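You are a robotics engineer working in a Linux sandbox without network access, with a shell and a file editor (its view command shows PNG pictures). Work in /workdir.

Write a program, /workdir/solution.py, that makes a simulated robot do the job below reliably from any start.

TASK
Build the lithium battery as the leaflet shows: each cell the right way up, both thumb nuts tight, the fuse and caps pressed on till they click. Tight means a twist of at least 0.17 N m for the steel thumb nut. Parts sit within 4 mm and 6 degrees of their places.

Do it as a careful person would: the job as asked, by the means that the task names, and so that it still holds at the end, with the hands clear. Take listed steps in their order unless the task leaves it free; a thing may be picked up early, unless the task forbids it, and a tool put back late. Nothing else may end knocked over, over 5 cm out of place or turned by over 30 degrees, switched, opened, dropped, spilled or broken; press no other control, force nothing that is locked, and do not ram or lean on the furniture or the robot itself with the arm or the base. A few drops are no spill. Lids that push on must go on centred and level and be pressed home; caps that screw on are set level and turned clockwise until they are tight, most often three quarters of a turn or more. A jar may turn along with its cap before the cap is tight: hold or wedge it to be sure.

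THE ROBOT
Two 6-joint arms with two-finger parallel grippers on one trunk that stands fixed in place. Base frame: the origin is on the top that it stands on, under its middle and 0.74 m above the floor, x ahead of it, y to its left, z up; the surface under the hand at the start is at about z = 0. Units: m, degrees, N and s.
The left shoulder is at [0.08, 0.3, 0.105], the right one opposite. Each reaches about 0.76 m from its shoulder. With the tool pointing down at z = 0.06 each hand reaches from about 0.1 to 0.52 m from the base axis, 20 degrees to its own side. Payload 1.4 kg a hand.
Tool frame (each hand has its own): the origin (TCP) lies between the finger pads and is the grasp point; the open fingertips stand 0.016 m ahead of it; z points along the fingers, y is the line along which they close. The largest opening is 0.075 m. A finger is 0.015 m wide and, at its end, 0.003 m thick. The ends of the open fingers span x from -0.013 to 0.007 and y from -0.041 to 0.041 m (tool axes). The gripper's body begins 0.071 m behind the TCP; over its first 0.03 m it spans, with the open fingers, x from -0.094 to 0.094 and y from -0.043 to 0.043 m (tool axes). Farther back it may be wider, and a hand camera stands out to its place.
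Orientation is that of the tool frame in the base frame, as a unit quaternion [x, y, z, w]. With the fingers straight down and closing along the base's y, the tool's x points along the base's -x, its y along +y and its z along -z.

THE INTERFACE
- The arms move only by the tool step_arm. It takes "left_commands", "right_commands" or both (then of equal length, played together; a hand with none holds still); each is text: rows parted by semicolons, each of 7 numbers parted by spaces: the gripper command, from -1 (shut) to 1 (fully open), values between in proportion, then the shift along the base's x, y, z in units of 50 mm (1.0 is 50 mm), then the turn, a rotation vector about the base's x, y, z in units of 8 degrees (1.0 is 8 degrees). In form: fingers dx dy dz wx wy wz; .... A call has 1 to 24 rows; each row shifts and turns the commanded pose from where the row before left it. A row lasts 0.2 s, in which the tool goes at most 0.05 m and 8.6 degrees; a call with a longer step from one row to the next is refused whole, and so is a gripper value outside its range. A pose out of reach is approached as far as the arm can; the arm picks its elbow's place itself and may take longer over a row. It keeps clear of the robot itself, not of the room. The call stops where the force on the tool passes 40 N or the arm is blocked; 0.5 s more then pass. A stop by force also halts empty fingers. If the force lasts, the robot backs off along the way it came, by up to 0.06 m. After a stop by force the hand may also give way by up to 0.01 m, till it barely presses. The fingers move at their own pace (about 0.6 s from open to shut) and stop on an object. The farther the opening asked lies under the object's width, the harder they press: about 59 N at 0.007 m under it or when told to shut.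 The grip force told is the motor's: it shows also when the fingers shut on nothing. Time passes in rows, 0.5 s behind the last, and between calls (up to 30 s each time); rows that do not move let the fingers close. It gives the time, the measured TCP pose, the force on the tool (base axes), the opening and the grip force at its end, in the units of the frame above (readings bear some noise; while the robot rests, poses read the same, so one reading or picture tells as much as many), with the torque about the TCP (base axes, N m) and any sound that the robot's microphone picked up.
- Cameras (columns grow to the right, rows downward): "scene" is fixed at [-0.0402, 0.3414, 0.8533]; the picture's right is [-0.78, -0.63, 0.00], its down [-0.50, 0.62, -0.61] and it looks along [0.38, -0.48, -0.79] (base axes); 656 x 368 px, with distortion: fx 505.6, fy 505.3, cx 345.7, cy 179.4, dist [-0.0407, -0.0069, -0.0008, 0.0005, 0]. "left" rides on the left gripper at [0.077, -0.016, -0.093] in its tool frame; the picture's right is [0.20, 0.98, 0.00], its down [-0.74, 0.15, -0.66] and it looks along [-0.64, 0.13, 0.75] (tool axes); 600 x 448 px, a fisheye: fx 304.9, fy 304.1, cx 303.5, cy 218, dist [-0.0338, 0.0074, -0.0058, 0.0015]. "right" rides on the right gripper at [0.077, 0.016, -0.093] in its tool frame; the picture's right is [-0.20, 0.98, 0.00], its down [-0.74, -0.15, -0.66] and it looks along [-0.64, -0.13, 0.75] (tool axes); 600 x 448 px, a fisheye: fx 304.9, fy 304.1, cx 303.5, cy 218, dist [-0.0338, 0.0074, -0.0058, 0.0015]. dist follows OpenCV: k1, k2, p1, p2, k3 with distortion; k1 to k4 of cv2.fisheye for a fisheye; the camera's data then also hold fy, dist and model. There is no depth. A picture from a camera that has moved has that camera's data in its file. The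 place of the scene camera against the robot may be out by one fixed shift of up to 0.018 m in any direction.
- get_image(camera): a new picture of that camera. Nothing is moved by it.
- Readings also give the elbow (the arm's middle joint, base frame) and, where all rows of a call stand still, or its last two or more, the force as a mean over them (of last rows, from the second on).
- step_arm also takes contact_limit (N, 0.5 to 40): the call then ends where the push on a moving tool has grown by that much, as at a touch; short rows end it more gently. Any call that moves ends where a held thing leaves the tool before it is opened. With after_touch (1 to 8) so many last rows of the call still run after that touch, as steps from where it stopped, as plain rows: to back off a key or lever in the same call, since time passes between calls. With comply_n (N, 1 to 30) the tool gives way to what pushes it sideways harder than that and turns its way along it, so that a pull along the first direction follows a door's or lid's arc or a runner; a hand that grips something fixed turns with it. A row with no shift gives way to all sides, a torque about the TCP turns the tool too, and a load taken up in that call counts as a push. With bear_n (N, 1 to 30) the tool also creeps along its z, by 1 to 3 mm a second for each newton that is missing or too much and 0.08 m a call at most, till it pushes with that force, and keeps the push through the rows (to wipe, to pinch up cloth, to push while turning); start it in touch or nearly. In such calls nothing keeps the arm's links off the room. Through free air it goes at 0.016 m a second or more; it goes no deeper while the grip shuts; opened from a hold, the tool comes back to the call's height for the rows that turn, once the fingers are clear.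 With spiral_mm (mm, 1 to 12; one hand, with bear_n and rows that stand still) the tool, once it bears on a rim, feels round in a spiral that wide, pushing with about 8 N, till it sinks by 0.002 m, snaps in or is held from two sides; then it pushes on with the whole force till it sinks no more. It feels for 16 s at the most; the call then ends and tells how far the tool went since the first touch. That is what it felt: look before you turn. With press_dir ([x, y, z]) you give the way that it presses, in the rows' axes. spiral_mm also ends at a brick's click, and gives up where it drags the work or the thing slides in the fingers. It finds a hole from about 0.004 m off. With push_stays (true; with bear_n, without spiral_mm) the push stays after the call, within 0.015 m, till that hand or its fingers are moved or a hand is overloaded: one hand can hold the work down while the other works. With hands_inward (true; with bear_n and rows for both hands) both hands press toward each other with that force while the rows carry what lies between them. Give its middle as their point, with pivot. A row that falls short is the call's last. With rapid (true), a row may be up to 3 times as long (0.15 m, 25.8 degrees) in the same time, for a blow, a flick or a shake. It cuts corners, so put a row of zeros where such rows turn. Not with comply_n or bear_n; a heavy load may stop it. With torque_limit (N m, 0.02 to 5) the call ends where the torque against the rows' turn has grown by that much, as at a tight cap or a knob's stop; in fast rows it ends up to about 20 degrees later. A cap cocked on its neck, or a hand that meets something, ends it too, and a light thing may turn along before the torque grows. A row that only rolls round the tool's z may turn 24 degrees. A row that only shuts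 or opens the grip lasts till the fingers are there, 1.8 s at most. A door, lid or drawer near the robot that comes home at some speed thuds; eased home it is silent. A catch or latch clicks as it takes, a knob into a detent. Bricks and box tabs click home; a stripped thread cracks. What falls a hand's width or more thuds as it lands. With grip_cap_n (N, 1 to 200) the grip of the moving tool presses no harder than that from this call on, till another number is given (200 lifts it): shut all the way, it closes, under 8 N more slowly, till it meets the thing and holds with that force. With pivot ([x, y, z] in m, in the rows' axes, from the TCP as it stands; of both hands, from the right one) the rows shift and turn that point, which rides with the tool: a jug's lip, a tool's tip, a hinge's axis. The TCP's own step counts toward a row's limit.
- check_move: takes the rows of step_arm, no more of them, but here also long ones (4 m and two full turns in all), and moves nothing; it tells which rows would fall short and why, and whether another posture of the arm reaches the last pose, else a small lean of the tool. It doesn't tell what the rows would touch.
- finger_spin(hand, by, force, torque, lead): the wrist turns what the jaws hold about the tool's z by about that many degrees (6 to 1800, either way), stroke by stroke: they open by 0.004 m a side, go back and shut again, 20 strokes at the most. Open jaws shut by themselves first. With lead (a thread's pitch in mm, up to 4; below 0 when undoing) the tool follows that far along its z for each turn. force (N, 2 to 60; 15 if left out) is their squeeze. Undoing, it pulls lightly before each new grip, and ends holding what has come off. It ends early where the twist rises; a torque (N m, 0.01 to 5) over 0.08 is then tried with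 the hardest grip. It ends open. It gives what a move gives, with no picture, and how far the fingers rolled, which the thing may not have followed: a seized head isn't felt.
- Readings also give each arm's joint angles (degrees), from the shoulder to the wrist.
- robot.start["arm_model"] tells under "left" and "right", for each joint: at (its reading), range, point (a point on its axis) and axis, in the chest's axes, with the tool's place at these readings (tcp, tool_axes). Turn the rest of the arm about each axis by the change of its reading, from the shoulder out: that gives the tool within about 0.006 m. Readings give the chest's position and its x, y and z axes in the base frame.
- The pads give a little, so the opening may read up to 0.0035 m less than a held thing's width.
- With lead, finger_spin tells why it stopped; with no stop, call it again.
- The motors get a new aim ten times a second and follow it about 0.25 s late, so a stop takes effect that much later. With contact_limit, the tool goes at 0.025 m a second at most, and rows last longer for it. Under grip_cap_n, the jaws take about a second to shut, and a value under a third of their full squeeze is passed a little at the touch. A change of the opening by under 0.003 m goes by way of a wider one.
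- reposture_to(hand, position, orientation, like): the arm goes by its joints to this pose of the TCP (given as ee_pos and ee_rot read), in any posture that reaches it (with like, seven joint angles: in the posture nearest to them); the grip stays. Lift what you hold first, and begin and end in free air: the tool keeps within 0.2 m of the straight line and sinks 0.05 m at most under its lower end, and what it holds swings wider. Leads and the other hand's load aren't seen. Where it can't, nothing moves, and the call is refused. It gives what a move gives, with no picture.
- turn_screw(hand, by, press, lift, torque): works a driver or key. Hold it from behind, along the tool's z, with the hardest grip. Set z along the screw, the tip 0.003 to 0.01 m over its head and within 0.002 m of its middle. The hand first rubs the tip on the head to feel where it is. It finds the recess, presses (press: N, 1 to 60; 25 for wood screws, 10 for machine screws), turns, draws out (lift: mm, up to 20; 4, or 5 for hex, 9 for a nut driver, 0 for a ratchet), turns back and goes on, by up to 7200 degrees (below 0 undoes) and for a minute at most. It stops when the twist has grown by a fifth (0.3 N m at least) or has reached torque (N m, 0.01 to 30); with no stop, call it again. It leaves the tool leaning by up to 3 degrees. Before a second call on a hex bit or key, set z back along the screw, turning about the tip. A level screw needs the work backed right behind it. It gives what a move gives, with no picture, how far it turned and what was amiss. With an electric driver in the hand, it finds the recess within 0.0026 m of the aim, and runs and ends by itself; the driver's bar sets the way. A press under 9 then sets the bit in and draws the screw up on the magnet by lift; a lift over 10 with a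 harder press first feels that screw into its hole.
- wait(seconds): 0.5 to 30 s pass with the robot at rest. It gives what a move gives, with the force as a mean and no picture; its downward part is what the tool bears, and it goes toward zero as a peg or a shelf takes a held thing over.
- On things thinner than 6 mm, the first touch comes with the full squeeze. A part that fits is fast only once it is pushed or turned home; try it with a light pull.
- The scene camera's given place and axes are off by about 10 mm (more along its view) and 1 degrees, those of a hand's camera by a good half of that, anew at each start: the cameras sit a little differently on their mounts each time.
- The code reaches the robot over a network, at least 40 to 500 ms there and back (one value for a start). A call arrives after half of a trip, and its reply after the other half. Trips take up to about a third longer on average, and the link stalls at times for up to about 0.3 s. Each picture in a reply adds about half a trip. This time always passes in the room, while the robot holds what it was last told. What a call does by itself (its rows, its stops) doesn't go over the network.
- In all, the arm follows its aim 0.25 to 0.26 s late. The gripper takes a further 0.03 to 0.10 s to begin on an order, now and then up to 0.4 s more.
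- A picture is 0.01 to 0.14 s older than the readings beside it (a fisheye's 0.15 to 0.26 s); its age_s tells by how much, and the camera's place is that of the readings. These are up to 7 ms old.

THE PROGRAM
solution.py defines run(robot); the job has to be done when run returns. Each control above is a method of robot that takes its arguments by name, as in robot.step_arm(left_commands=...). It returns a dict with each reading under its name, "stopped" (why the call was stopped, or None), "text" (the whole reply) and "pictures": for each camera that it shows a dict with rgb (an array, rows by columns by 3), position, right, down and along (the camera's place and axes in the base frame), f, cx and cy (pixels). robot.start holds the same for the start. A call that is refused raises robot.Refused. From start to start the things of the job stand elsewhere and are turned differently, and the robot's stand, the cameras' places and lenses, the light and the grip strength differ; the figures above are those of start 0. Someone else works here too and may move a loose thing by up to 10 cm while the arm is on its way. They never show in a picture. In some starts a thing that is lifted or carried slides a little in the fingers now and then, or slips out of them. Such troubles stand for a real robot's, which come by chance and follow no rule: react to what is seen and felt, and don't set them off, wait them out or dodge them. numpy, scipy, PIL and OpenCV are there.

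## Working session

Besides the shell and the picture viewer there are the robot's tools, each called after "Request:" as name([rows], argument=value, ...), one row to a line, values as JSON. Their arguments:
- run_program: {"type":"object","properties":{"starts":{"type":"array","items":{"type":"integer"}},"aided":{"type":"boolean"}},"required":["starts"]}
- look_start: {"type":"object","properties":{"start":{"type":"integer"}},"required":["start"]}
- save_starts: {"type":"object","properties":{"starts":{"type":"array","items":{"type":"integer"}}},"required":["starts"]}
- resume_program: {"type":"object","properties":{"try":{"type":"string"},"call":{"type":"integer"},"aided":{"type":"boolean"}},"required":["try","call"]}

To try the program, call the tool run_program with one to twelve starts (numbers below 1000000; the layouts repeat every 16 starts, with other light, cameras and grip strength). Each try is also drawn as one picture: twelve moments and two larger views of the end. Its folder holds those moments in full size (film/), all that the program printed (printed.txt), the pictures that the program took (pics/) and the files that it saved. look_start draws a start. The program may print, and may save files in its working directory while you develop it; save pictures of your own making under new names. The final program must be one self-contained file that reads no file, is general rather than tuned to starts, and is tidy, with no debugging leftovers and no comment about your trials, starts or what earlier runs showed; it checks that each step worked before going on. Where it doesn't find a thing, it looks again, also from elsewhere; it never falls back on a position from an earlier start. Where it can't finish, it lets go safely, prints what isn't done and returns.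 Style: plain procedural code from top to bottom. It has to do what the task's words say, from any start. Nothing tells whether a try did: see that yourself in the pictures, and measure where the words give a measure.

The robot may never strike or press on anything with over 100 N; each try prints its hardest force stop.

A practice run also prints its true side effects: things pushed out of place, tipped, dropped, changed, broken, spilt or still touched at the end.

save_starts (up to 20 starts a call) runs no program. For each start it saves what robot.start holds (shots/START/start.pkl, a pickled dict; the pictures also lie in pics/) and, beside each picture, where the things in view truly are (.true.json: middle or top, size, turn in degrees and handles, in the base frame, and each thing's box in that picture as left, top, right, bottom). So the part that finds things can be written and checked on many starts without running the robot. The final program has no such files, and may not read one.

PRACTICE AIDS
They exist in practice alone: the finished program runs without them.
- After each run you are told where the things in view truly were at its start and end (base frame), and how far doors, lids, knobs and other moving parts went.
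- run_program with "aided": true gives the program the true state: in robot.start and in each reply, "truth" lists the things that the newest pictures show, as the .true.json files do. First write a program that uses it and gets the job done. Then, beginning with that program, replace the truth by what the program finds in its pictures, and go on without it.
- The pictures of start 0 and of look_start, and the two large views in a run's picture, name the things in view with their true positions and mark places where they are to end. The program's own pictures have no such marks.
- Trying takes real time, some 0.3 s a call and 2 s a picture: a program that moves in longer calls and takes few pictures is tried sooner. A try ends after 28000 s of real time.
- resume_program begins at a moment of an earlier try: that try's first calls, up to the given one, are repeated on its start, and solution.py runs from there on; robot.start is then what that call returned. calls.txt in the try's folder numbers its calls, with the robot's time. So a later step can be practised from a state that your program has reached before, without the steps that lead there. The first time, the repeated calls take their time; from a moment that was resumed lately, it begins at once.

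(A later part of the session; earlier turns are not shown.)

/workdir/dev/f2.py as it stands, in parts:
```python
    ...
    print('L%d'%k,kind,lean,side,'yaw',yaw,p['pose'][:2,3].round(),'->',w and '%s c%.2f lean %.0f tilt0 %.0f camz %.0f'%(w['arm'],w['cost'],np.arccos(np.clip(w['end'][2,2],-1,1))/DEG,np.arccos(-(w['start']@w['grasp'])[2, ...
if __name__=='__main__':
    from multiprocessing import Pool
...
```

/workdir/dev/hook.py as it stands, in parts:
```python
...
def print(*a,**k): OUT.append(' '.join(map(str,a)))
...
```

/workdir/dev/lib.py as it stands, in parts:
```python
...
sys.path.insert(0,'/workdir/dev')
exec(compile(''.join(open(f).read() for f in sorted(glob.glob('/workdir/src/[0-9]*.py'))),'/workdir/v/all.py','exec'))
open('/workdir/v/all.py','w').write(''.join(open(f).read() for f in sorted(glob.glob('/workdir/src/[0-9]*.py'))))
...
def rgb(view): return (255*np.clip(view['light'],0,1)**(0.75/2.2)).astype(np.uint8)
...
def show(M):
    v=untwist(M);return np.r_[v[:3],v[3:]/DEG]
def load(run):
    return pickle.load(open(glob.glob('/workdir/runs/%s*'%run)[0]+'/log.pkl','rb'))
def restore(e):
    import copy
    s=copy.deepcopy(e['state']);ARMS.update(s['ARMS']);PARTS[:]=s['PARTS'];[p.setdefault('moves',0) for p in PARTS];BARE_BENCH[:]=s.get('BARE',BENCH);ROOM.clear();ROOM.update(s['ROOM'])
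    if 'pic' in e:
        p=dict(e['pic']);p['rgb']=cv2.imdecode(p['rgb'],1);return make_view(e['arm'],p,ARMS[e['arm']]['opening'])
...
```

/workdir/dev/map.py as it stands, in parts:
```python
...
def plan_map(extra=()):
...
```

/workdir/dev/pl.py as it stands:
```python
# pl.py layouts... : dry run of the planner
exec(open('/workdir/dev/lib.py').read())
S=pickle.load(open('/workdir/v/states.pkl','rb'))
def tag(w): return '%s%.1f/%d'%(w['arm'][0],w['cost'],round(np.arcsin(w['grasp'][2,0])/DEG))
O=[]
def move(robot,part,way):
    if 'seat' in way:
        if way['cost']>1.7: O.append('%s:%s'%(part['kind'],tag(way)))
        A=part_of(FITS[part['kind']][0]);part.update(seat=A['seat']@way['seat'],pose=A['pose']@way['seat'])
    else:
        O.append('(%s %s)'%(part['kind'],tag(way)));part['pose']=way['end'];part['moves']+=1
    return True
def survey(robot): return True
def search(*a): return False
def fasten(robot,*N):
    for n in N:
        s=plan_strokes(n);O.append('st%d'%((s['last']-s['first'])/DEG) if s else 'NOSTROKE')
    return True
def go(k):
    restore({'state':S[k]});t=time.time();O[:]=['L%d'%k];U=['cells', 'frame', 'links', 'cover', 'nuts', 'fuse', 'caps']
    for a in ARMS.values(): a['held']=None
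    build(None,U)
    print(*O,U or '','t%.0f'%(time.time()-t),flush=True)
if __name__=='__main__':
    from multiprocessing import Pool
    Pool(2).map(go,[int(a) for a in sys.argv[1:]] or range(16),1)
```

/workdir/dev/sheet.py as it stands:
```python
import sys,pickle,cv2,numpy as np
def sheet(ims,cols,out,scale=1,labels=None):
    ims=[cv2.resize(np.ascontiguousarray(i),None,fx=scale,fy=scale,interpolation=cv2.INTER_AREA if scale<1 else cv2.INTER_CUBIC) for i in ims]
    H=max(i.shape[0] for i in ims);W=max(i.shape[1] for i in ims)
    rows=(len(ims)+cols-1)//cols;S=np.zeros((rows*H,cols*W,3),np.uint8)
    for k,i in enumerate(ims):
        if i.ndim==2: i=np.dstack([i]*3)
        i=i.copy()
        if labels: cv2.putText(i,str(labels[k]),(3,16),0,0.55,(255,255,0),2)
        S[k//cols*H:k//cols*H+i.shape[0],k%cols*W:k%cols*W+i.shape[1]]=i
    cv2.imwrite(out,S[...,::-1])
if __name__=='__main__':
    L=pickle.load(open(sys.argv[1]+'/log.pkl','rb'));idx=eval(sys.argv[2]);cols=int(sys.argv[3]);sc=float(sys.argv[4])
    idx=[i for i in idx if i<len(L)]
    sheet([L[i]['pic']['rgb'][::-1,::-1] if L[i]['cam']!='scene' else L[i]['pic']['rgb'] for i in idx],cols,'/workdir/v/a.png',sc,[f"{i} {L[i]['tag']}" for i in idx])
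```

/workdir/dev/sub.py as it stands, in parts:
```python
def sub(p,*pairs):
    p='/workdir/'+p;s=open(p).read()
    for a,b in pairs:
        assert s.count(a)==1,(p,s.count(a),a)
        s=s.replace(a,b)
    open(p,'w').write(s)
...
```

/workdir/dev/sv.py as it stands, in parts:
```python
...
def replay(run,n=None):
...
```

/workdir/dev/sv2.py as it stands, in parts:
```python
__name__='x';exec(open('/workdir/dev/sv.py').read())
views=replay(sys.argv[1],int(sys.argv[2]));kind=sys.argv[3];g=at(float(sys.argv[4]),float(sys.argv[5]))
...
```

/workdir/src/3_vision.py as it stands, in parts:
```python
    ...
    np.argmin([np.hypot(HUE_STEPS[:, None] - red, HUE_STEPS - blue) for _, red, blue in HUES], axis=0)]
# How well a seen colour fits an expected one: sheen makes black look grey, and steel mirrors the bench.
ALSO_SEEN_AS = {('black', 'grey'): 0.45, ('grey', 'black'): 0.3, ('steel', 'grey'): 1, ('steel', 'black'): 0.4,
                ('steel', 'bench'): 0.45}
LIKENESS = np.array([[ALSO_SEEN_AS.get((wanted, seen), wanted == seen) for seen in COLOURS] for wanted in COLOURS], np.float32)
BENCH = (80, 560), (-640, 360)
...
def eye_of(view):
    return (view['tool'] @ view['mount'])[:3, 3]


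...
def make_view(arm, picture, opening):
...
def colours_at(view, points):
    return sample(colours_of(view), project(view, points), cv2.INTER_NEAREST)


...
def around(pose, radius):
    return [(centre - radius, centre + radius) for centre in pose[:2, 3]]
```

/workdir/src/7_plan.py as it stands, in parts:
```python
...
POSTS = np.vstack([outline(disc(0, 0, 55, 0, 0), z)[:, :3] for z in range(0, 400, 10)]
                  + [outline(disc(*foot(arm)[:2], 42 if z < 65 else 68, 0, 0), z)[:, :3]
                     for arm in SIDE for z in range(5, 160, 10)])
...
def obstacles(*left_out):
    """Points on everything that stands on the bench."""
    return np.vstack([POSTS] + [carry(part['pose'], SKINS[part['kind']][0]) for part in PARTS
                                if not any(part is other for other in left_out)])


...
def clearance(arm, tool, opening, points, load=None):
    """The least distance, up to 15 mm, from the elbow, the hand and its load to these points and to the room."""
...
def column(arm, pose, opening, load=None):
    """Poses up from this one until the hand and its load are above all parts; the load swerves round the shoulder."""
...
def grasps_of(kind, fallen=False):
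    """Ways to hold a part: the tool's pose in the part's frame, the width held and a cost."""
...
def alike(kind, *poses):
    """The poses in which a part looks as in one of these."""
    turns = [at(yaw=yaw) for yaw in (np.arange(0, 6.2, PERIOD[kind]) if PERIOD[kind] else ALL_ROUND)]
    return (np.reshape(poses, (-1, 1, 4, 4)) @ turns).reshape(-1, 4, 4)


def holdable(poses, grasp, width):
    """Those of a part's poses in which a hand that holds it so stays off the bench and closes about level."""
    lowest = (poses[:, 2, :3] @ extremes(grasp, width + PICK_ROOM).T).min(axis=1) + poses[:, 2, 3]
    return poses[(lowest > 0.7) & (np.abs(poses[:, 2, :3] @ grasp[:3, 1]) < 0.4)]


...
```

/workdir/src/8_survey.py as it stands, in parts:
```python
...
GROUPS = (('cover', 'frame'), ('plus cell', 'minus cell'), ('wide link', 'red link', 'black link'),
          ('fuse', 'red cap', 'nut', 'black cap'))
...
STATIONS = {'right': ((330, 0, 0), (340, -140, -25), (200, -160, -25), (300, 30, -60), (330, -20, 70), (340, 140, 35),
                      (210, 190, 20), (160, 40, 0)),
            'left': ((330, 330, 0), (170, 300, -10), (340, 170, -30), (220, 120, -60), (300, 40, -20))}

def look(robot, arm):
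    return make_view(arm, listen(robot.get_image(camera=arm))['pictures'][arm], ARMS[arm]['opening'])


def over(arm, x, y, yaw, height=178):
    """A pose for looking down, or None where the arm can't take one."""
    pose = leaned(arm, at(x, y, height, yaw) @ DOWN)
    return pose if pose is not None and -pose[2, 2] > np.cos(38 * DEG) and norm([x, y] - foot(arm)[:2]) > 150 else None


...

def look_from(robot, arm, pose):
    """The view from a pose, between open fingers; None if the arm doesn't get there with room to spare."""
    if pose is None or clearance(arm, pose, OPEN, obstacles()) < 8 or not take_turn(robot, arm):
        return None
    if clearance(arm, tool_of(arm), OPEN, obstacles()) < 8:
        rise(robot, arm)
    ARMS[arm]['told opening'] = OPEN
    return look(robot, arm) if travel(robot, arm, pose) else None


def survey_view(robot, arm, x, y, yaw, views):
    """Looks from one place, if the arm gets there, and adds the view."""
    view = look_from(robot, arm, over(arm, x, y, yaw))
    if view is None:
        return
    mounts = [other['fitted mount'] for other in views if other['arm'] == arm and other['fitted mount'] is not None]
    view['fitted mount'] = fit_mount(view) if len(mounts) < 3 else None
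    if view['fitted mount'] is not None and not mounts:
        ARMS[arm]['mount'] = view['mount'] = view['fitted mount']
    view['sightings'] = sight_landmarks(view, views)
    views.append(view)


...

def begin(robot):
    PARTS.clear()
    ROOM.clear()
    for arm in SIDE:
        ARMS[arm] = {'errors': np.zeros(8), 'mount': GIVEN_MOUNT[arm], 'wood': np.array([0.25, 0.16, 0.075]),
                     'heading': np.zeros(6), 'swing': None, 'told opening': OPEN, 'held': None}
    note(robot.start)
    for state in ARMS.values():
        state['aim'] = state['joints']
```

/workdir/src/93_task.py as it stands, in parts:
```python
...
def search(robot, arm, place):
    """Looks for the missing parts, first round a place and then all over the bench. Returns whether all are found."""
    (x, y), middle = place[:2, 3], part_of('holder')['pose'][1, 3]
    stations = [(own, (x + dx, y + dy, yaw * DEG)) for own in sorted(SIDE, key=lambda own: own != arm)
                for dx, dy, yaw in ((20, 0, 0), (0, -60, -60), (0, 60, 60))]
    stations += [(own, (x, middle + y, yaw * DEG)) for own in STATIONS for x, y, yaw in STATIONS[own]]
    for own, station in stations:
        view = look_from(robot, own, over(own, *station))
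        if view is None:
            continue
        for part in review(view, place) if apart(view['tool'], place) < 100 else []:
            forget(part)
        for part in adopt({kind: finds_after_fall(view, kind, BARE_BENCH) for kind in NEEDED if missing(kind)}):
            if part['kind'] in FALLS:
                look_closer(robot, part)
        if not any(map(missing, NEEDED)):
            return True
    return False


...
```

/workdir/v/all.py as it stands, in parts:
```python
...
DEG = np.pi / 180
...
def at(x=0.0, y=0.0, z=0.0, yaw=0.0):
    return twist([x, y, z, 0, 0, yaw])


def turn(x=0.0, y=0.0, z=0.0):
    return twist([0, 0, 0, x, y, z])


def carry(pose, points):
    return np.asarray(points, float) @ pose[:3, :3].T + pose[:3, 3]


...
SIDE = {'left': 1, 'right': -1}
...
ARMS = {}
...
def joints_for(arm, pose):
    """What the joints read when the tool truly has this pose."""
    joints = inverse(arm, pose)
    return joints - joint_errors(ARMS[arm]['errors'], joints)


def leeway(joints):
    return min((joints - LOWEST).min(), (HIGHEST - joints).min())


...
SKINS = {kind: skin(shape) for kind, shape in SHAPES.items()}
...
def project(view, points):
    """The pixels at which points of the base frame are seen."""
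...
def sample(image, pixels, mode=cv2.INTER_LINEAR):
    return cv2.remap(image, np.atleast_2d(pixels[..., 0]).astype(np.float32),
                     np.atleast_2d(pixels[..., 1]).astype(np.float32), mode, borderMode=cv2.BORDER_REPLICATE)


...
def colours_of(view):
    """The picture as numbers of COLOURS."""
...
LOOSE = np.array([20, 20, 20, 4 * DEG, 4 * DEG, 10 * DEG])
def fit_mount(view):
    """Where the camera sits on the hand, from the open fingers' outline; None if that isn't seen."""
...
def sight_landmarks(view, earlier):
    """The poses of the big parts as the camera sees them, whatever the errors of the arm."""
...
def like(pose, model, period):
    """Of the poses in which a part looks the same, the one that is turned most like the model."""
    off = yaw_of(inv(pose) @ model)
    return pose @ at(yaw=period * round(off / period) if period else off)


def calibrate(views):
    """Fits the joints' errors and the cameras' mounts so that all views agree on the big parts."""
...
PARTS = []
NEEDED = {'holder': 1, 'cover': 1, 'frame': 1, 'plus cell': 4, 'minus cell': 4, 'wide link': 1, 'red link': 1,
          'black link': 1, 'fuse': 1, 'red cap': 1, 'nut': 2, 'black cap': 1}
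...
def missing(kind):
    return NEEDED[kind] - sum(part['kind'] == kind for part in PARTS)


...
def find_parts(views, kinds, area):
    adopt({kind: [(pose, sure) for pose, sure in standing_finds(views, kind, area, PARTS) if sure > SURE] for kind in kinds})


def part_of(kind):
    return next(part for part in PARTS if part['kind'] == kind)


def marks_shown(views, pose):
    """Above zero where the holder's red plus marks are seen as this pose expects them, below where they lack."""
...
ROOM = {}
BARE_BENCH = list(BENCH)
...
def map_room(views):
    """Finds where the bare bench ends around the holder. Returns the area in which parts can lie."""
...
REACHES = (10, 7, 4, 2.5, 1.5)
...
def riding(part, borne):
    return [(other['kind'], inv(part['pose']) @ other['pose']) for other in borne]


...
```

```bash
cd /workdir; export OMP_NUM_THREADS=1; cat > dev/sv3.py <<'E'
exec(open('/workdir/dev/lib.py').read())
for r in sorted(glob.glob('/workdir/runs/04[01]*')+glob.glob('/workdir/runs/039*'),key=lambda s:int(s.split('start')[1])%16):
    L=pickle.load(open(r+'/log.pkl','rb'));e=[e for e in L if e['tag'].startswith('begin')]
    if not e: continue
    s=e[0]['state'];n=sum(x.get('arm')=='left' and x['tag']=='survey_view' for x in L)
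    lefts=sum(x.get('arm')=='left' and x['tag']=='pick' for x in L)
    print(r[-11:],int(r.split('start')[1])%16,s['PARTS'][0]['pose'][:2,3].round(),'maxy %.0f'%max(p['pose'][1,3] for p in s['PARTS']),n,lefts,(s['ARMS']['left']['errors']/DEG).round(1))
E
python3 dev/sv3.py;  R=042 RAW=1 CROP=0,600,0,448 python3 dev/multi.py 3 0.33 1:21,23,25,45,47,49
```

```text
041_start80 0 [364. -90.] maxy 201 5 7 [ 0.7 -0.4  0.2 -1.5  1.6  1.4  0.7  0.2]
041_start81 1 [ 411. -248.] maxy 104 12 1 [ 0.6  0.1 -1.2  3.7 -1.2 -2.7  1.2  0.1]
039_start65 1 [ 411. -245.] maxy 108 10 1 [ 1.   0.3  0.6  3.2 -1.5 -3.1  0.1  0. ]
041_start82 2 [ 338. -319.] maxy -13 4 0 [-0.7  0.1  1.2  1.2 -0.5 -1.2 -0.   0.1]
039_start66 2 [ 339. -321.] maxy -14 4 0 [-0.6 -0.3  0.4  1.6 -0.2 -0.4  0.8 -0.1]
041_start83 3 [ 366. -127.] maxy 189 5 8 [-2.   1.  -0.6  0.2 -0.4  4.1 -0.1 -0. ]
039_start67 3 [ 366. -125.] maxy 191 5 1 [-1.8  1.1 -0.6  0.3  0.1  4.5 -0.2 -0. ]
041_start84 4 [356. -50.] maxy 238 4 12 [-1.7  0.9 -0.9  0.9 -4.1  1.6  0.1 -0. ]
039_start68 4 [357. -48.] maxy 240 4 10 [-1.4  1.  -0.8  1.  -3.7  1.9 -0.2 -0. ]
041_start85 5 [ 328. -248.] maxy 86 5 0 [-0.7 -0.3  0.2  2.   0.9  1.1  0.6  0.2]
039_start69 5 [ 327. -246.] maxy 87 5 1 [-0.6 -0.5  0.6  2.1  0.9  0.6  0.6  0.2]
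041_start86 6 [ 380. -150.] maxy 142 5 4 [-1.1 -0.7  0.8 -1.4  4.5  1.6  0.5  0.1]
039_start70 6 [ 380. -149.] maxy 141 5 3 [-1.  -0.6 -0.3 -0.6  4.7  1.8  1.1  0.1]
041_start87 7 [ 365. -233.] maxy 115 5 1 [ 0.8 -0.3  0.6  0.2 -1.6 -2.6  0.6 -0. ]
039_start71 7 [ 365. -232.] maxy 115 5 0 [ 0.6  0.   0.3  0.4 -1.8 -2.5  0.4  0.1]
041_start88 8 [ 334. -234.] maxy 85 5 0 [-1.4  0.2 -0.4  1.3 -2.  -0.1  0.6 -0. ]
039_start72 8 [ 334. -235.] maxy 84 5 0 [-1.4  0.4 -0.3  1.2 -1.9 -0.2  0.4  0. ]
041_start89 9 [ 366. -333.] maxy -22 4 0 [-0.1  1.3 -1.1  0.1 -0.7  2.1  0.1 -0.1]
039_start73 9 [ 365. -338.] maxy -32 4 0 [-0.8  0.3 -0.1 -0.4 -0.9  1.5  0.3  0.1]
039_start75 11 [ 364. -225.] maxy 99 5 1 [ 0.3 -0.4  0.2  0.6 -0.6 -1.   0.8  0.2]
039_start76 12 [ 366. -233.] maxy 74 5 0 [-1.3 -0.4  0.2  0.6 -0.4  1.   0.7  0.2]
039_start77 13 [ 349. -101.] maxy 191 9 4 [ 1.9 -0.7  2.   3.1 -0.4  0.7  0.6 -0.1]
041_start78 14 [ 359. -116.] maxy 191 5 3 [ 0.5 -0.4  0.5  0.4  0.5  1.6  0.9 -0.2]
041_start79 15 [ 359. -340.] maxy 15 4 0 [ 0.5 -0.5 -0.5  3.5  0.1 -1.2  0.3  0.1]
```

View /workdir/v/a.png

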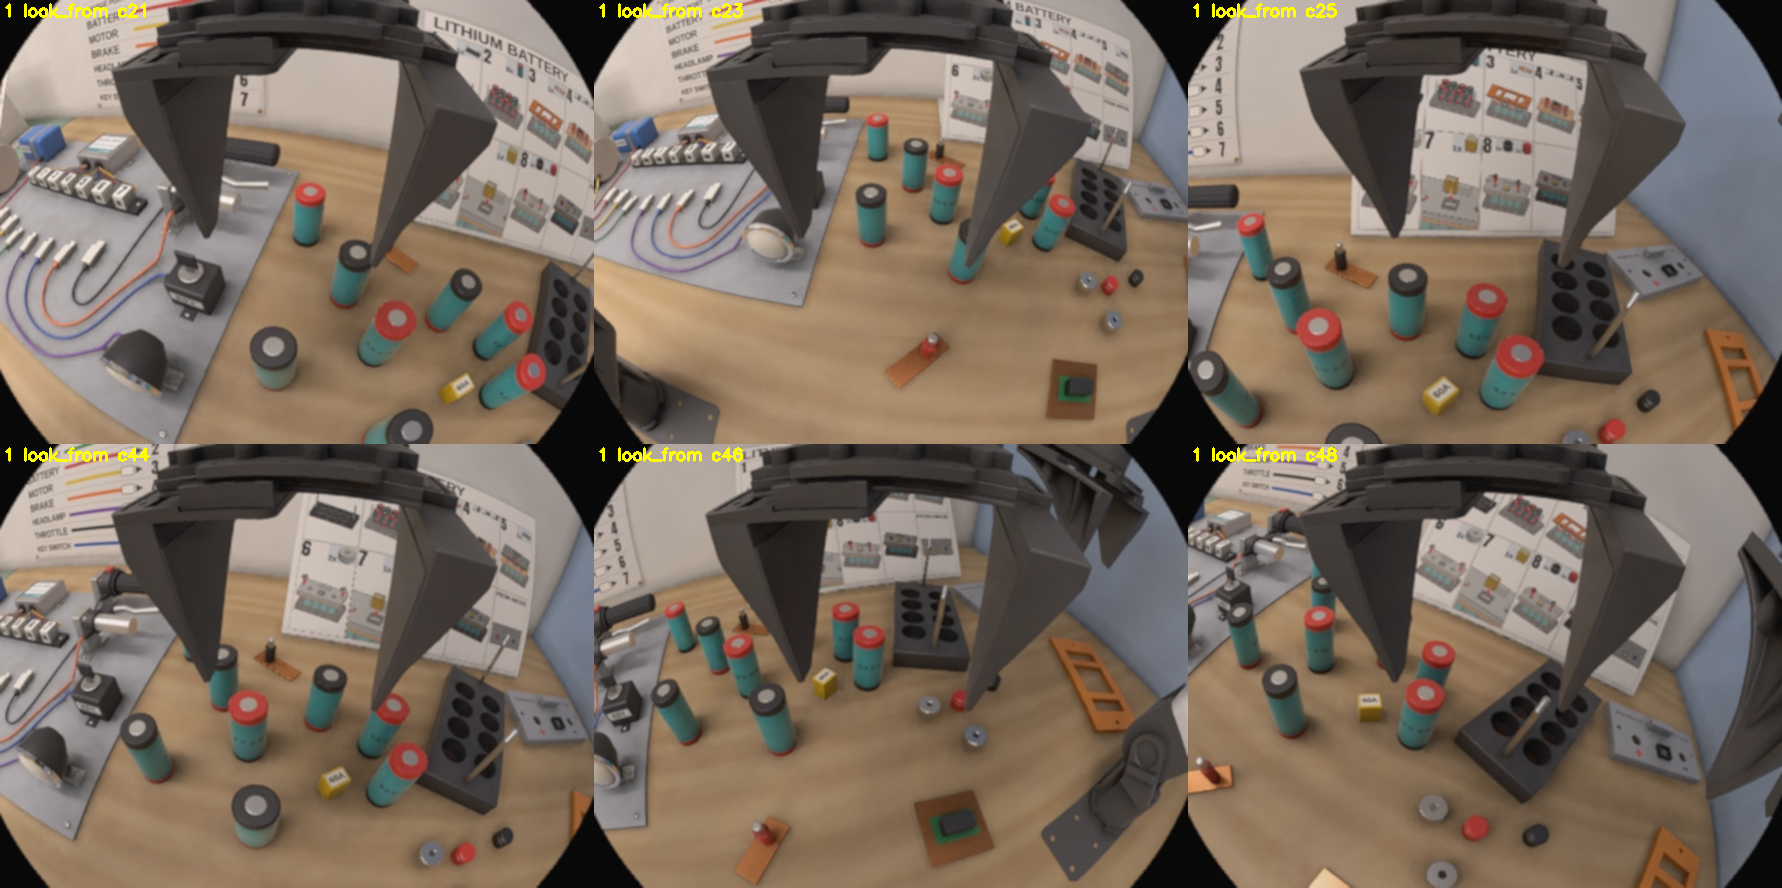

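```bash
cd /workdir; export OMP_NUM_THREADS=1; cat > dev/sv4.py <<'E'
__name__='x';exec(open('/workdir/dev/sv.py').read())
views=replay('042_start9',24);ims=[]
PAL=np.array([(255,0,255),(0,0,0),(200,170,120),(150,150,150),(0,160,160),(0,200,0),(255,0,0),(255,130,0),(255,255,0),(255,255,255)],np.uint8)
for v in views[5:8]:
    u=project(v,np.array([[175,-93,35.]]))[0].astype(int);sl=np.s_[max(0,u[1]-60):u[1]+60,max(0,u[0]-60):u[0]+60]
    ims+=[cv2.resize(x[sl][::-1,::-1],None,fx=3,fy=3,interpolation=0) for x in (rgb(v),PAL[colours_of(v)])]
    logs = np.log(v['light'] / ARMS[v['arm']]['wood'] + [0.007, 0.01, 0.022]);p=sample(logs,project(v,np.array([[175,-93,z] for z in (15,25,35,45)])))[0];print(np.c_[p[:,0]-p[:,1],p[:,2]-p[:,1],p[:,1]])
sheet(ims,6,'/workdir/v/a.png',0.7,['']*6)
E
python3 dev/sv4.py
```

```text
[[-1.26  0.58 -1.37]
 [-1.03  0.53 -1.92]
 [-1.42  0.65 -1.23]
 [-1.44  0.64 -1.28]]
[[-1.28  0.58 -1.36]
 [-1.31  0.62 -1.33]
 [-1.39  0.66 -1.5 ]
 [-0.1   0.39 -3.08]]
[[-0.43  0.28 -1.34]
 [-0.17  0.5  -2.75]
 [-0.39  0.78 -0.75]
 [-0.37  0.78 -0.8 ]]
```

View /workdir/v/a.png

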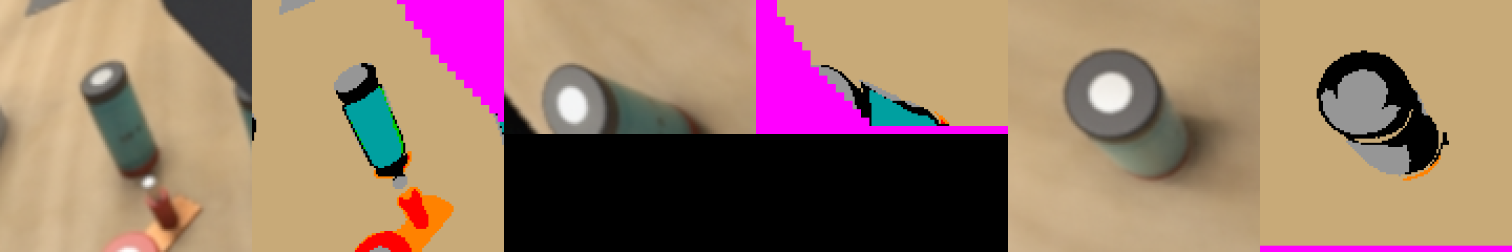

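```bash
cd /workdir; export OMP_NUM_THREADS=1; cat dev/sub.py; python3 - <<'E'
exec(open('/workdir/dev/sub.py').read())
import re
def rep(f,a,b):
    s=open('/workdir/src/'+f).read();assert s.count(a)==1,(f,a,s.count(a));open('/workdir/src/'+f,'w').write(s.replace(a,b))
rep('3_vision.py',"""# How well a seen colour fits an expected one: sheen makes black look grey, and steel mirrors the bench.""","""# How well a seen colour fits an expected one: sheen makes black and teal look grey, and steel mirrors the bench.""")
rep('3_vision.py',"""('steel', 'bench'): 0.45}""","""('steel', 'bench'): 0.45, ('teal', 'grey'): 0.35, ('teal', 'black'): 0.3}""")
s=open('/workdir/src/8_survey.py').read()
a=s.index('def survey_view');b=s.index('def begin(')
s=s[:a]+'''def sight_layout(view):
    """The holder's pose as the camera sees it, told from all known parts together."""
    holder, *others = PARTS
    eye = at(*eye_of(view))
    points = np.vstack([carry(part['pose'], SKINS[part['kind']][1][::9]) for part in PARTS])
    colours = np.concatenate([SKINS[part['kind']][2][::9] for part in PARTS])
    turns = [eye @ turn(*angles) @ inv(eye) for angles in itertools.product(np.arange(-7, 8) * DEG, repeat=3)]
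    start = max(turns, key=lambda turned: LIKENESS[colours, colours_at(view, carry(turned, points))[0]].sum()) @ holder['pose']
    pose, support, count = fit(view, 'holder', start, LOOSE, (), (14, 10, *REACHES), view['tool'], riding(holder, others))
    return {'holder': inv(view['tool'] @ view['mount']) @ pose} if support > 0.3 and count > 200 else {}


def survey_view(robot, arm, x, y, yaw, views):
    """Looks from one place, if the arm gets there, and adds the view."""
    view = look_from(robot, arm, over(arm, x, y, yaw))
    if view is None:
        return
    mounts = [other['fitted mount'] for other in views if other['arm'] == arm and other['fitted mount'] is not None]
    view['fitted mount'] = fit_mount(view) if len(mounts) < 3 else None
    if view['fitted mount'] is not None and not mounts:
        ARMS[arm]['mount'] = view['mount'] = view['fitted mount']
    view['sightings'] = sight_landmarks(view, views) or (sight_layout(view) if PARTS else {})
    views.append(view)


def list_parts(views):
    """Finds all parts anew in the views of the calibrated arms. Returns whether it is clear how the holder stands."""
    views = [view for view in views if any(other['sightings'] for other in views if other['arm'] == view['arm'])]
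    PARTS.clear()
    find_parts(views, ['holder'], BENCH)
    if not PARTS:
        return False
    holder = part_of('holder')
    find_parts(views, GROUPS[0], around(holder['pose'], 400))
    BARE_BENCH[:] = map_room(views)
    for kinds in GROUPS[1:]:
        find_parts(views, kinds, BARE_BENCH)
    votes = marks_shown(views, holder['pose']) - marks_shown(views, holder['pose'] @ at(yaw=np.pi))
    holder.update(pose=holder['pose'] @ at(yaw=0 if votes > 0 else np.pi), seat=at())
    return abs(votes) > 1


def survey(robot):
    """Calibrates both arms on the big parts and finds all parts. Returns whether none is missing."""
    views = []
    for x, y, yaw in ((260, -210, 0), (300, -90, 20), (300, -310, -10), (220, 0, 30), (360, -180, 45)):
        survey_view(robot, 'right', x, y, yaw * DEG, views)
        if views and 'holder' in views[-1]['sightings']:
            break
    else:
        return False
    middle = (views[-1]['tool'] @ views[-1]['mount'] @ views[-1]['sightings']['holder'])[1, 3]
    for dx, dy, dyaw in ((0, 0, 0), (-40, 50, 20), (30, 25, -15)):
        for arm in STATIONS:
            for x, y, yaw in stations(arm, middle):
                survey_view(robot, arm, x + dx, y + dy, yaw + dyaw * DEG, views)
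            calibrate(views)
            oriented = list_parts(views)
        if oriented and not any(map(missing, NEEDED)):
            return True
    return oriented and search(robot, 'right', part_of('holder')['pose'])


'''+s[b:]
s=s.replace('''def look(robot, arm):''','''def stations(arm, middle):
    """Places and turns for looking round a holder that stands at this y; the left arm stays within its reach."""
    return [(x, y + (max(middle, -200) if arm == 'left' else middle), yaw * DEG) for x, y, yaw in STATIONS[arm]]


def look(robot, arm):''')
open('/workdir/src/8_survey.py','w').write(s)
rep('93_task.py','''    stations = [(own, (x + dx, y + dy, yaw * DEG)) for own in sorted(SIDE, key=lambda own: own != arm)
                for dx, dy, yaw in ((20, 0, 0), (0, -60, -60), (0, 60, 60))]
    stations += [(own, (x, middle + y, yaw * DEG)) for own in STATIONS for x, y, yaw in STATIONS[own]]
    for own, station in stations:''','''    close_by = [(own, (x + dx, y + dy, yaw * DEG)) for own in sorted(SIDE, key=lambda own: own != arm)
                for dx, dy, yaw in ((20, 0, 0), (0, -60, -60), (0, 60, 60))]
    for own, station in close_by + [(own, station) for own in STATIONS for station in stations(own, middle)]:''')
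E
cat > dev/sv.py <<'E'
# sv.py run calls: replay of the survey's finding
exec(open('/workdir/dev/lib.py').read())
def replay(run,n=30,force=False):
    L=load(run);E=[e for e in L if 'pic' in e and e['tag'] in('look_from','survey_view') and e['state']['calls']<n]
    restore(E[0]);PARTS.clear();ROOM.clear();views=[]
    for e in E:
        arm=e['arm'];p=dict(e['pic']);p['rgb']=cv2.imdecode(p['rgb'],1)
        if views and views[-1]['arm']!=arm:
            if arm=='right': break
            calibrate(views);list_parts(views);print(len(PARTS),'parts from the right')
        view=make_view(arm,p,e['state']['ARMS'][arm]['opening'])
        mounts = [other['fitted mount'] for other in views if other['arm'] == arm and other['fitted mount'] is not None]
        view['fitted mount'] = fit_mount(view) if len(mounts) < 3 else None
        if view['fitted mount'] is not None and not mounts: ARMS[arm]['mount'] = view['mount'] = view['fitted mount']
        view['sightings'] = sight_landmarks(view, views)
        if arm=='left':
            t=time.time();s=sight_layout(view);C=view['tool']@view['mount']
            print('  ',LAST,'t%.0f'%(time.time()-t),[show(C@x['holder']@inv(PARTS[0]['pose'])@at(300,0)).round(1) if 'holder' in x else None for x in (s,{k:like(C@v,PARTS[0]['pose'],np.pi) for k,v in view['sightings'].items()} and {k:inv(C)@like(C@v,PARTS[0]['pose'],np.pi) for k,v in view['sightings'].items()})])
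            view['sightings']=view['sightings'] or s
        views.append(view)
    calibrate(views);return views
LAST=[];_f=fit
def fit(*a,**k):
    r=_f(*a,**k);LAST[:]=[round(float(r[1]),2),r[2]];return r
if __name__=='__main__':
  for run in sys.argv[1:]:
    views=replay(run);print(run,list_parts(views),[k for k in NEEDED if missing(k)],(ARMS['left']['errors']/DEG).round(1))
E
python3 dev/sv.py 042_start9 041_start80 041_start79 > v/a.txt & python3 dev/sv.py 042_start1 041_start81 039_start77; wait; cat v/a.txt
```

```text
def sub(p,*pairs):
    p='/workdir/'+p;s=open(p).read()
    for a,b in pairs:
        assert s.count(a)==1,(p,s.count(a),a)
        s=s.replace(a,b)
    open(p,'w').write(s)
def cut(p,a,b,new):
    p='/workdir/'+p;s=open(p).read();i=s.index(a);j=s.index(b,i+1) if b else len(s)
    open(p,'w').write(s[:i]+new+s[j:])
19 parts from the right
   [0.6, 1405] t1 [array([300.1, -22.1,   5.8,  -3.7,  -2.5,  -4.2]), None]
   [0.61, 2633] t1 [array([291.1, -40.1,  10.5,  -4.6,  -0.7,  -4.1]), None]
   [0.59, 2342] t1 [array([312.1, -23.2,   2.3,  -3.7,  -2.2,  -4. ]), None]
042_start1 True [] [ 0.9 -1.   2.3  2.5 -1.9 -4.5  0.4  0.2]
19 parts from the right
   [0.59, 1438] t1 [array([303.7, -24.2,   2.4,  -3.6,  -2.8,  -3.9]), None]
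   [0.59, 2214] t1 [array([292.7, -41.8,   8.9,  -4.3,  -0.9,  -3.8]), None]
   [0.57, 2322] t1 [array([313.4, -25.6,   0.7,  -3.7,  -2.4,  -3.7]), None]
   [0.63, 2560] t1 [array([308.5, -38.3,   1.9,  -4.4,  -1.2,  -4.1]), None]
   [0.59, 1875] t1 [array([319.2, -29.7,   2.2,  -3.7,  -2.6,  -3.5]), None]
041_start81 True [] [ 0.9 -1.1  1.5  3.4 -1.5 -3.9  0.8  0.2]
19 parts from the right
   [0.6, 1156] t1 [array([306.3, -15.9,   3.5,  -1.7,  -3.7,   0.5]), None]
   [0.64, 2709] t1 [array([300.6, -23.9,  19.3,  -3.5,  -2.5,   0.7]), None]
   [0.65, 2609] t1 [array([297.8, -27.9,   6.6,  -3.8,  -2.5,   0.8]), None]
   [0.61, 2765] t1 [array([288.6, -31.3,   9.6,  -5. ,  -1.3,   0.7]), array([287.6, -29.9,  11.7,  -4.8,  -1.1,   0.5])]
   [0.7, 2433] t1 [array([290.6, -32.3,   4.9,  -4.9,  -1.5,   1.1]), array([290.1, -31.6,   6.4,  -4.8,  -1.6,   0.9])]
039_start77 True [] [ 2.1 -0.   0.9  3.4 -0.5  0.7  0.7 -0.1]
19 parts from the right
   [0.72, 1542] t1 [array([300.1,  -1. ,   1.5,  -0.8,   0.2,   1.5]), None]
042_start9 True [] [-0.7  0.1  0.2 -0.  -0.5  0.6  0.   0. ]
19 parts from the right
   [0.66, 1600] t1 [array([295.6,   3.3,  -8.9,   1.8,   1.3,   1.2]), array([294.9,   5.7,  -6.9,   1.9,   1.1,   1. ])]
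   [0.73, 2922] t1 [array([298.8,  10.6,  -8.8,   1.6,   0.8,   1.4]), array([299.6,  11.3,  -9.1,   1.6,   0.5,   1. ])]
   [0.69, 2842] t1 [array([295.5,   5.4,  -3.1,   1.4,   0.3,   1.2]), array([294.9,   6.8,  -1. ,   1.8,   0.3,   1.1])]
   [0.66, 2697] t1 [array([298.4,   9. ,   1.2,   1.1,  -0.3,   1.2]), array([297.4,  10.4,   2.8,   1.3,  -0.4,   1. ])]
   [0.69, 2933] t1 [array([293.6,   6. ,   0.9,   0.7,   0.4,   1.7]), array([293.1,   6.4,   2. ,   1. ,   0.1,   1.7])]
041_start80 True [] [ 0.7 -0.4  0.2 -1.5  1.6  1.4  0.7  0.2]
19 parts from the right
   [0.69, 1465] t1 [array([309.8, -10.6,   2.4,  -1.3,  -0.3,  -1.6]), None]
   [0.73, 2252] t1 [array([306.2, -15.1,   2.8,  -1.8,   0.6,  -1.7]), array([308.4, -16.7,  -0.7,  -2.1,  -0.1,  -1.7])]
   [0.7, 1787] t1 [array([315.6,  -9.6,   2. ,  -1.5,  -0.5,  -1.3]), array([315.8,  -9.4,   0.6,  -1.8,  -0.8,  -1.3])]
   [0.72, 2471] t1 [array([310.6, -16.8,   2. ,  -2.1,   0.1,  -2.3]), None]
041_start79 True [] [-0.  -0.4  0.1  2.5 -0.6 -1.4  0.2  0.2]
```

```bash
cd /workdir; export OMP_NUM_THREADS=1; sed -i 's/if support > 0.3 and count > 200/if support > 0.42 and count > 200/' src/8_survey.py; cat > dev/pl2.py <<'E'
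__name__='x';exec(open('/workdir/dev/pl.py').read());exec(open('/workdir/dev/map.py').read().split("if __name__")[0].split('\n',2)[2])
_mw=make_way
def make_way(kind,seat):
    pickle.dump(dict(ARMS=ARMS,PARTS=PARTS,ROOM=ROOM,kind=kind,seat=seat),open('/workdir/v/stuck%s.pkl'%sys.argv[1],'wb'));cv2.imwrite('/workdir/v/m%s.png'%sys.argv[1],plan_map());print(O,kind,part_of(kind)['pose'][:2,3]);sys.exit()
go(int(sys.argv[1]))
E
python3 dev/pl2.py 8 & python3 dev/pl2.py 13; wait; R=042 python3 dev/map.py 6:115 1:259; python3 -c "
import cv2,numpy as np
a=cv2.imread('v/a.png');b=np.hstack([cv2.imread('v/m8.png'),cv2.imread('v/m13.png')]);b=cv2.resize(b,a.shape[1::-1],interpolation=cv2.INTER_AREA);cv2.imwrite('v/a.png',np.vstack([b,a]))"
```

```text
['L8', '(fuse r0.8/0)'] red link [ 134.87 -217.04]
['L13', '(minus cell l1.2/0)', '(cover r1.0/-16)', 'st239', 'st165'] black cap [ 160.27 -274.9 ]
```

View /workdir/v/a.png

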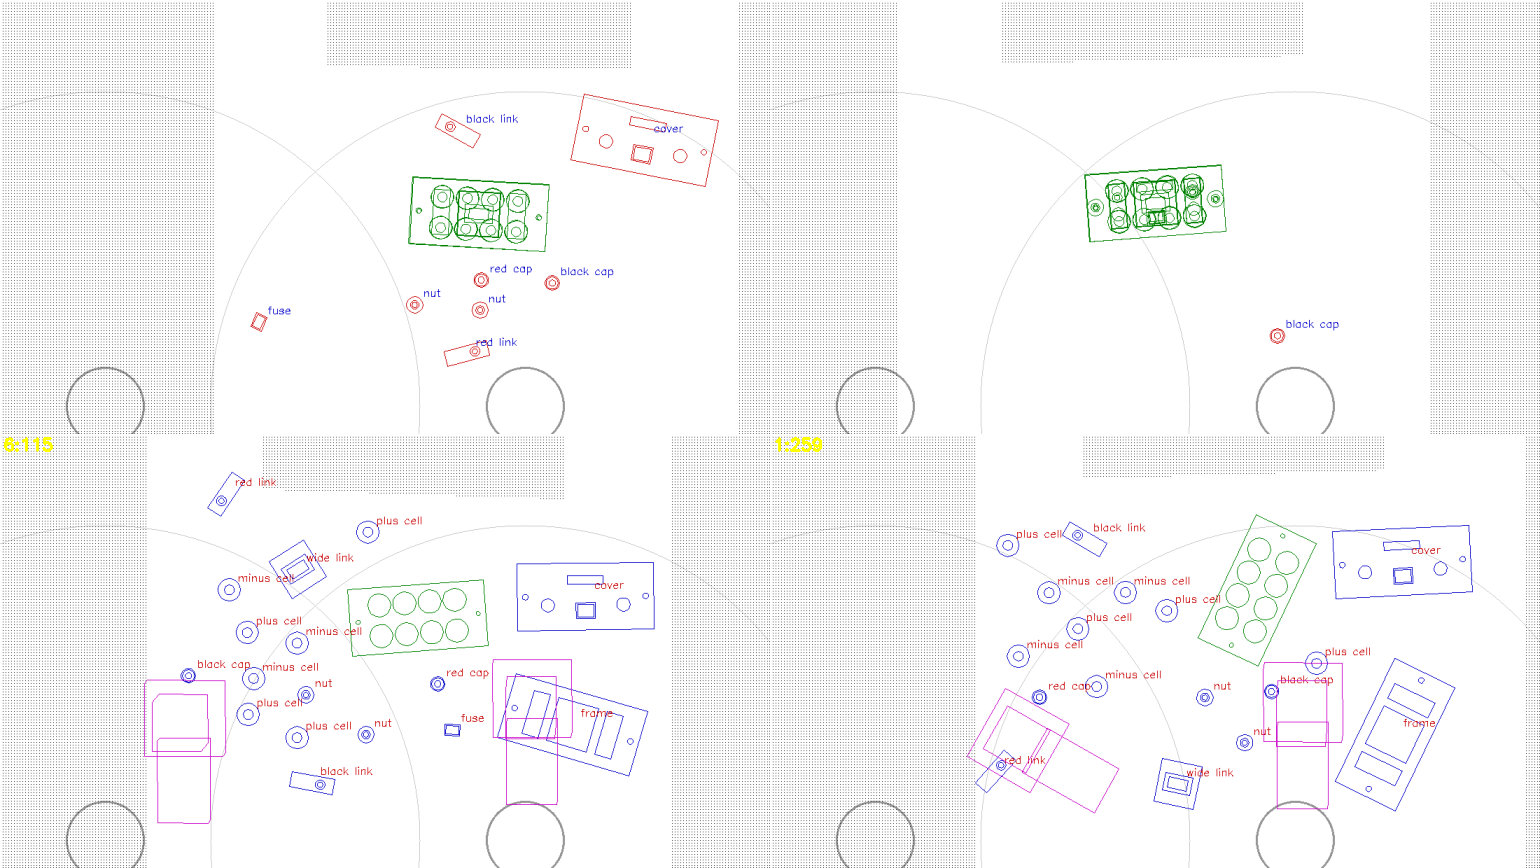

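```bash
cd /workdir; export OMP_NUM_THREADS=1; grep -n -A3 "^POSTS" dev/src_041/7_plan.py; grep "red link" runs/041_start88/out.txt | grep pick; grep "black cap" runs/040_start77/out.txt runs/039_start77/out.txt | grep pick; cat > dev/pl3.py <<'E'
exec(open('/workdir/dev/lib.py').read())
for k in (8,13):
    S=pickle.load(open('/workdir/v/stuck%d.pkl'%k,'rb'));ARMS.update(S['ARMS']);PARTS[:]=S['PARTS'];ROOM.update(S['ROOM']);kind=S['kind'];p=part_of(kind)
    pts=obstacles(p);R=[]
    for g,w,c in grasps_of(kind):
        for arm in SIDE:
            for pose in holdable(alike(kind,p['pose']),g,w):
                t=pose@g;sl=min(leeway(joints_for(arm, at(z=h) @ t)) for h in (-3, 20)) / DEG
                if sl>3:
                    col=column(arm,t,w+13,(kind,inv(g)))
                    R.append((arm,round(np.arcsin(g[2,0])/DEG),round(sl),[round(clearance(arm,a,w+13,pts)) for a in col or [t]],joints_for(arm,t).round(2)/DEG))
    for r in sorted(R,key=lambda r:-min(r[3]))[:5]: print(k,r)
E
python3 dev/pl3.py; R=041 RAW=1 CROP=0,600,0,448 python3 dev/multi.py 2 0.4 042_start1:23,46
```

```text
6:POSTS = np.vstack([outline(disc(x, y, 42 if y and z < 70 else 55, 0, 0), z)[:, :3]
7-                   for x, y, top in ((0, 0, 400), (60, 300, 150), (60, -300, 150)) for z in range(0, top, 10)])
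8-# For each arm, the space that the other one takes while it is parked.
9-OTHER_ARM = {'left': prism_faces(block(130, -330, 500, 210, 170, 700)), 'right': prism_faces(block(130, 350, 500, 210, 170, 700))}
  pick True red link right c0.94 tilt28 w12.5 [ 0.8 -0.2 -0.3  0.   0.5 -1.2] @501
  pick True red link right c0.90 tilt-8 w12.8 [ 0.1  0.3 -0.4 -0.  -0.4 -0.2] @523
8 ('right', 28, 19, [-1], array([ 84.22,  -3.44, 142.09,  63.6 ,  14.32, -30.94]))
8 ('right', 20, 20, [-3], array([ 80.21, -12.03, 143.81,  62.45,  11.46, -36.67]))
8 ('right', 20, 20, [-3], array([  6.88, -10.89, 142.67,  62.45, -13.18,  37.24]))
8 ('right', 28, 19, [-3], array([  3.44,  -1.72, 140.37,  63.6 , -16.04,  31.51]))
8 ('right', 28, 15, [-4, 9, 14, 15, 15, 15, 15, 15, 15, 15, 15], array([ 43.54,   8.59, 130.06,  67.61,  -0.57,   0.57]))
13 ('right', 20, 19, [-4], array([ 49.27, -10.89, 146.1 ,  63.6 ,  13.18, -38.39]))
13 ('right', 28, 17, [-4], array([ 53.29,  -1.72, 143.81,  64.74,  16.62, -32.66]))
13 ('right', 20, 19, [-5], array([-25.21, -10.31, 146.1 ,  63.6 , -10.89,  34.38]))
13 ('right', 28, 17, [-5], array([-28.65,  -1.15, 143.24,  64.74, -13.75,  28.65]))
13 ('right', 28, 14, [-6, 0, 15, 15, 15, 15, 15, 15, 15, 15, 15], array([ 12.03,   9.17, 132.35,  68.75,   1.15,  -1.72]))
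```

View /workdir/start0/pics/000_scene.png

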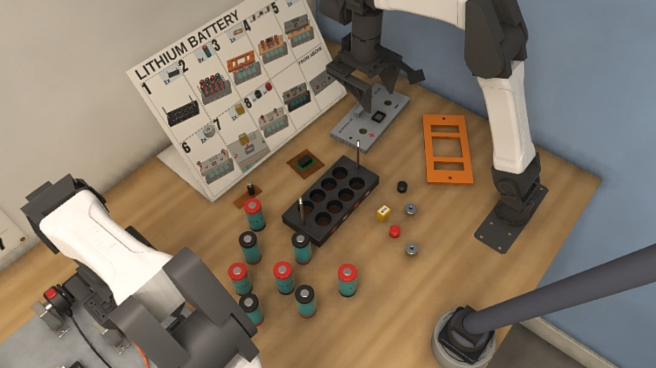

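```bash
cd /workdir; export OMP_NUM_THREADS=1; sed -i 's/42 if z < 65 else 68, 0, 0/42 if z < 65 else 58, 0, 0/' src/7_plan.py; R=042 RAW=1 CROP=200,420,60,300 python3 dev/multi.py 5 0.5 1:100,107,113,118,122,128,194,211,224,227 0:56,123,142,193,222 6:46,74,98,135,114
```

```text
(no output)
```

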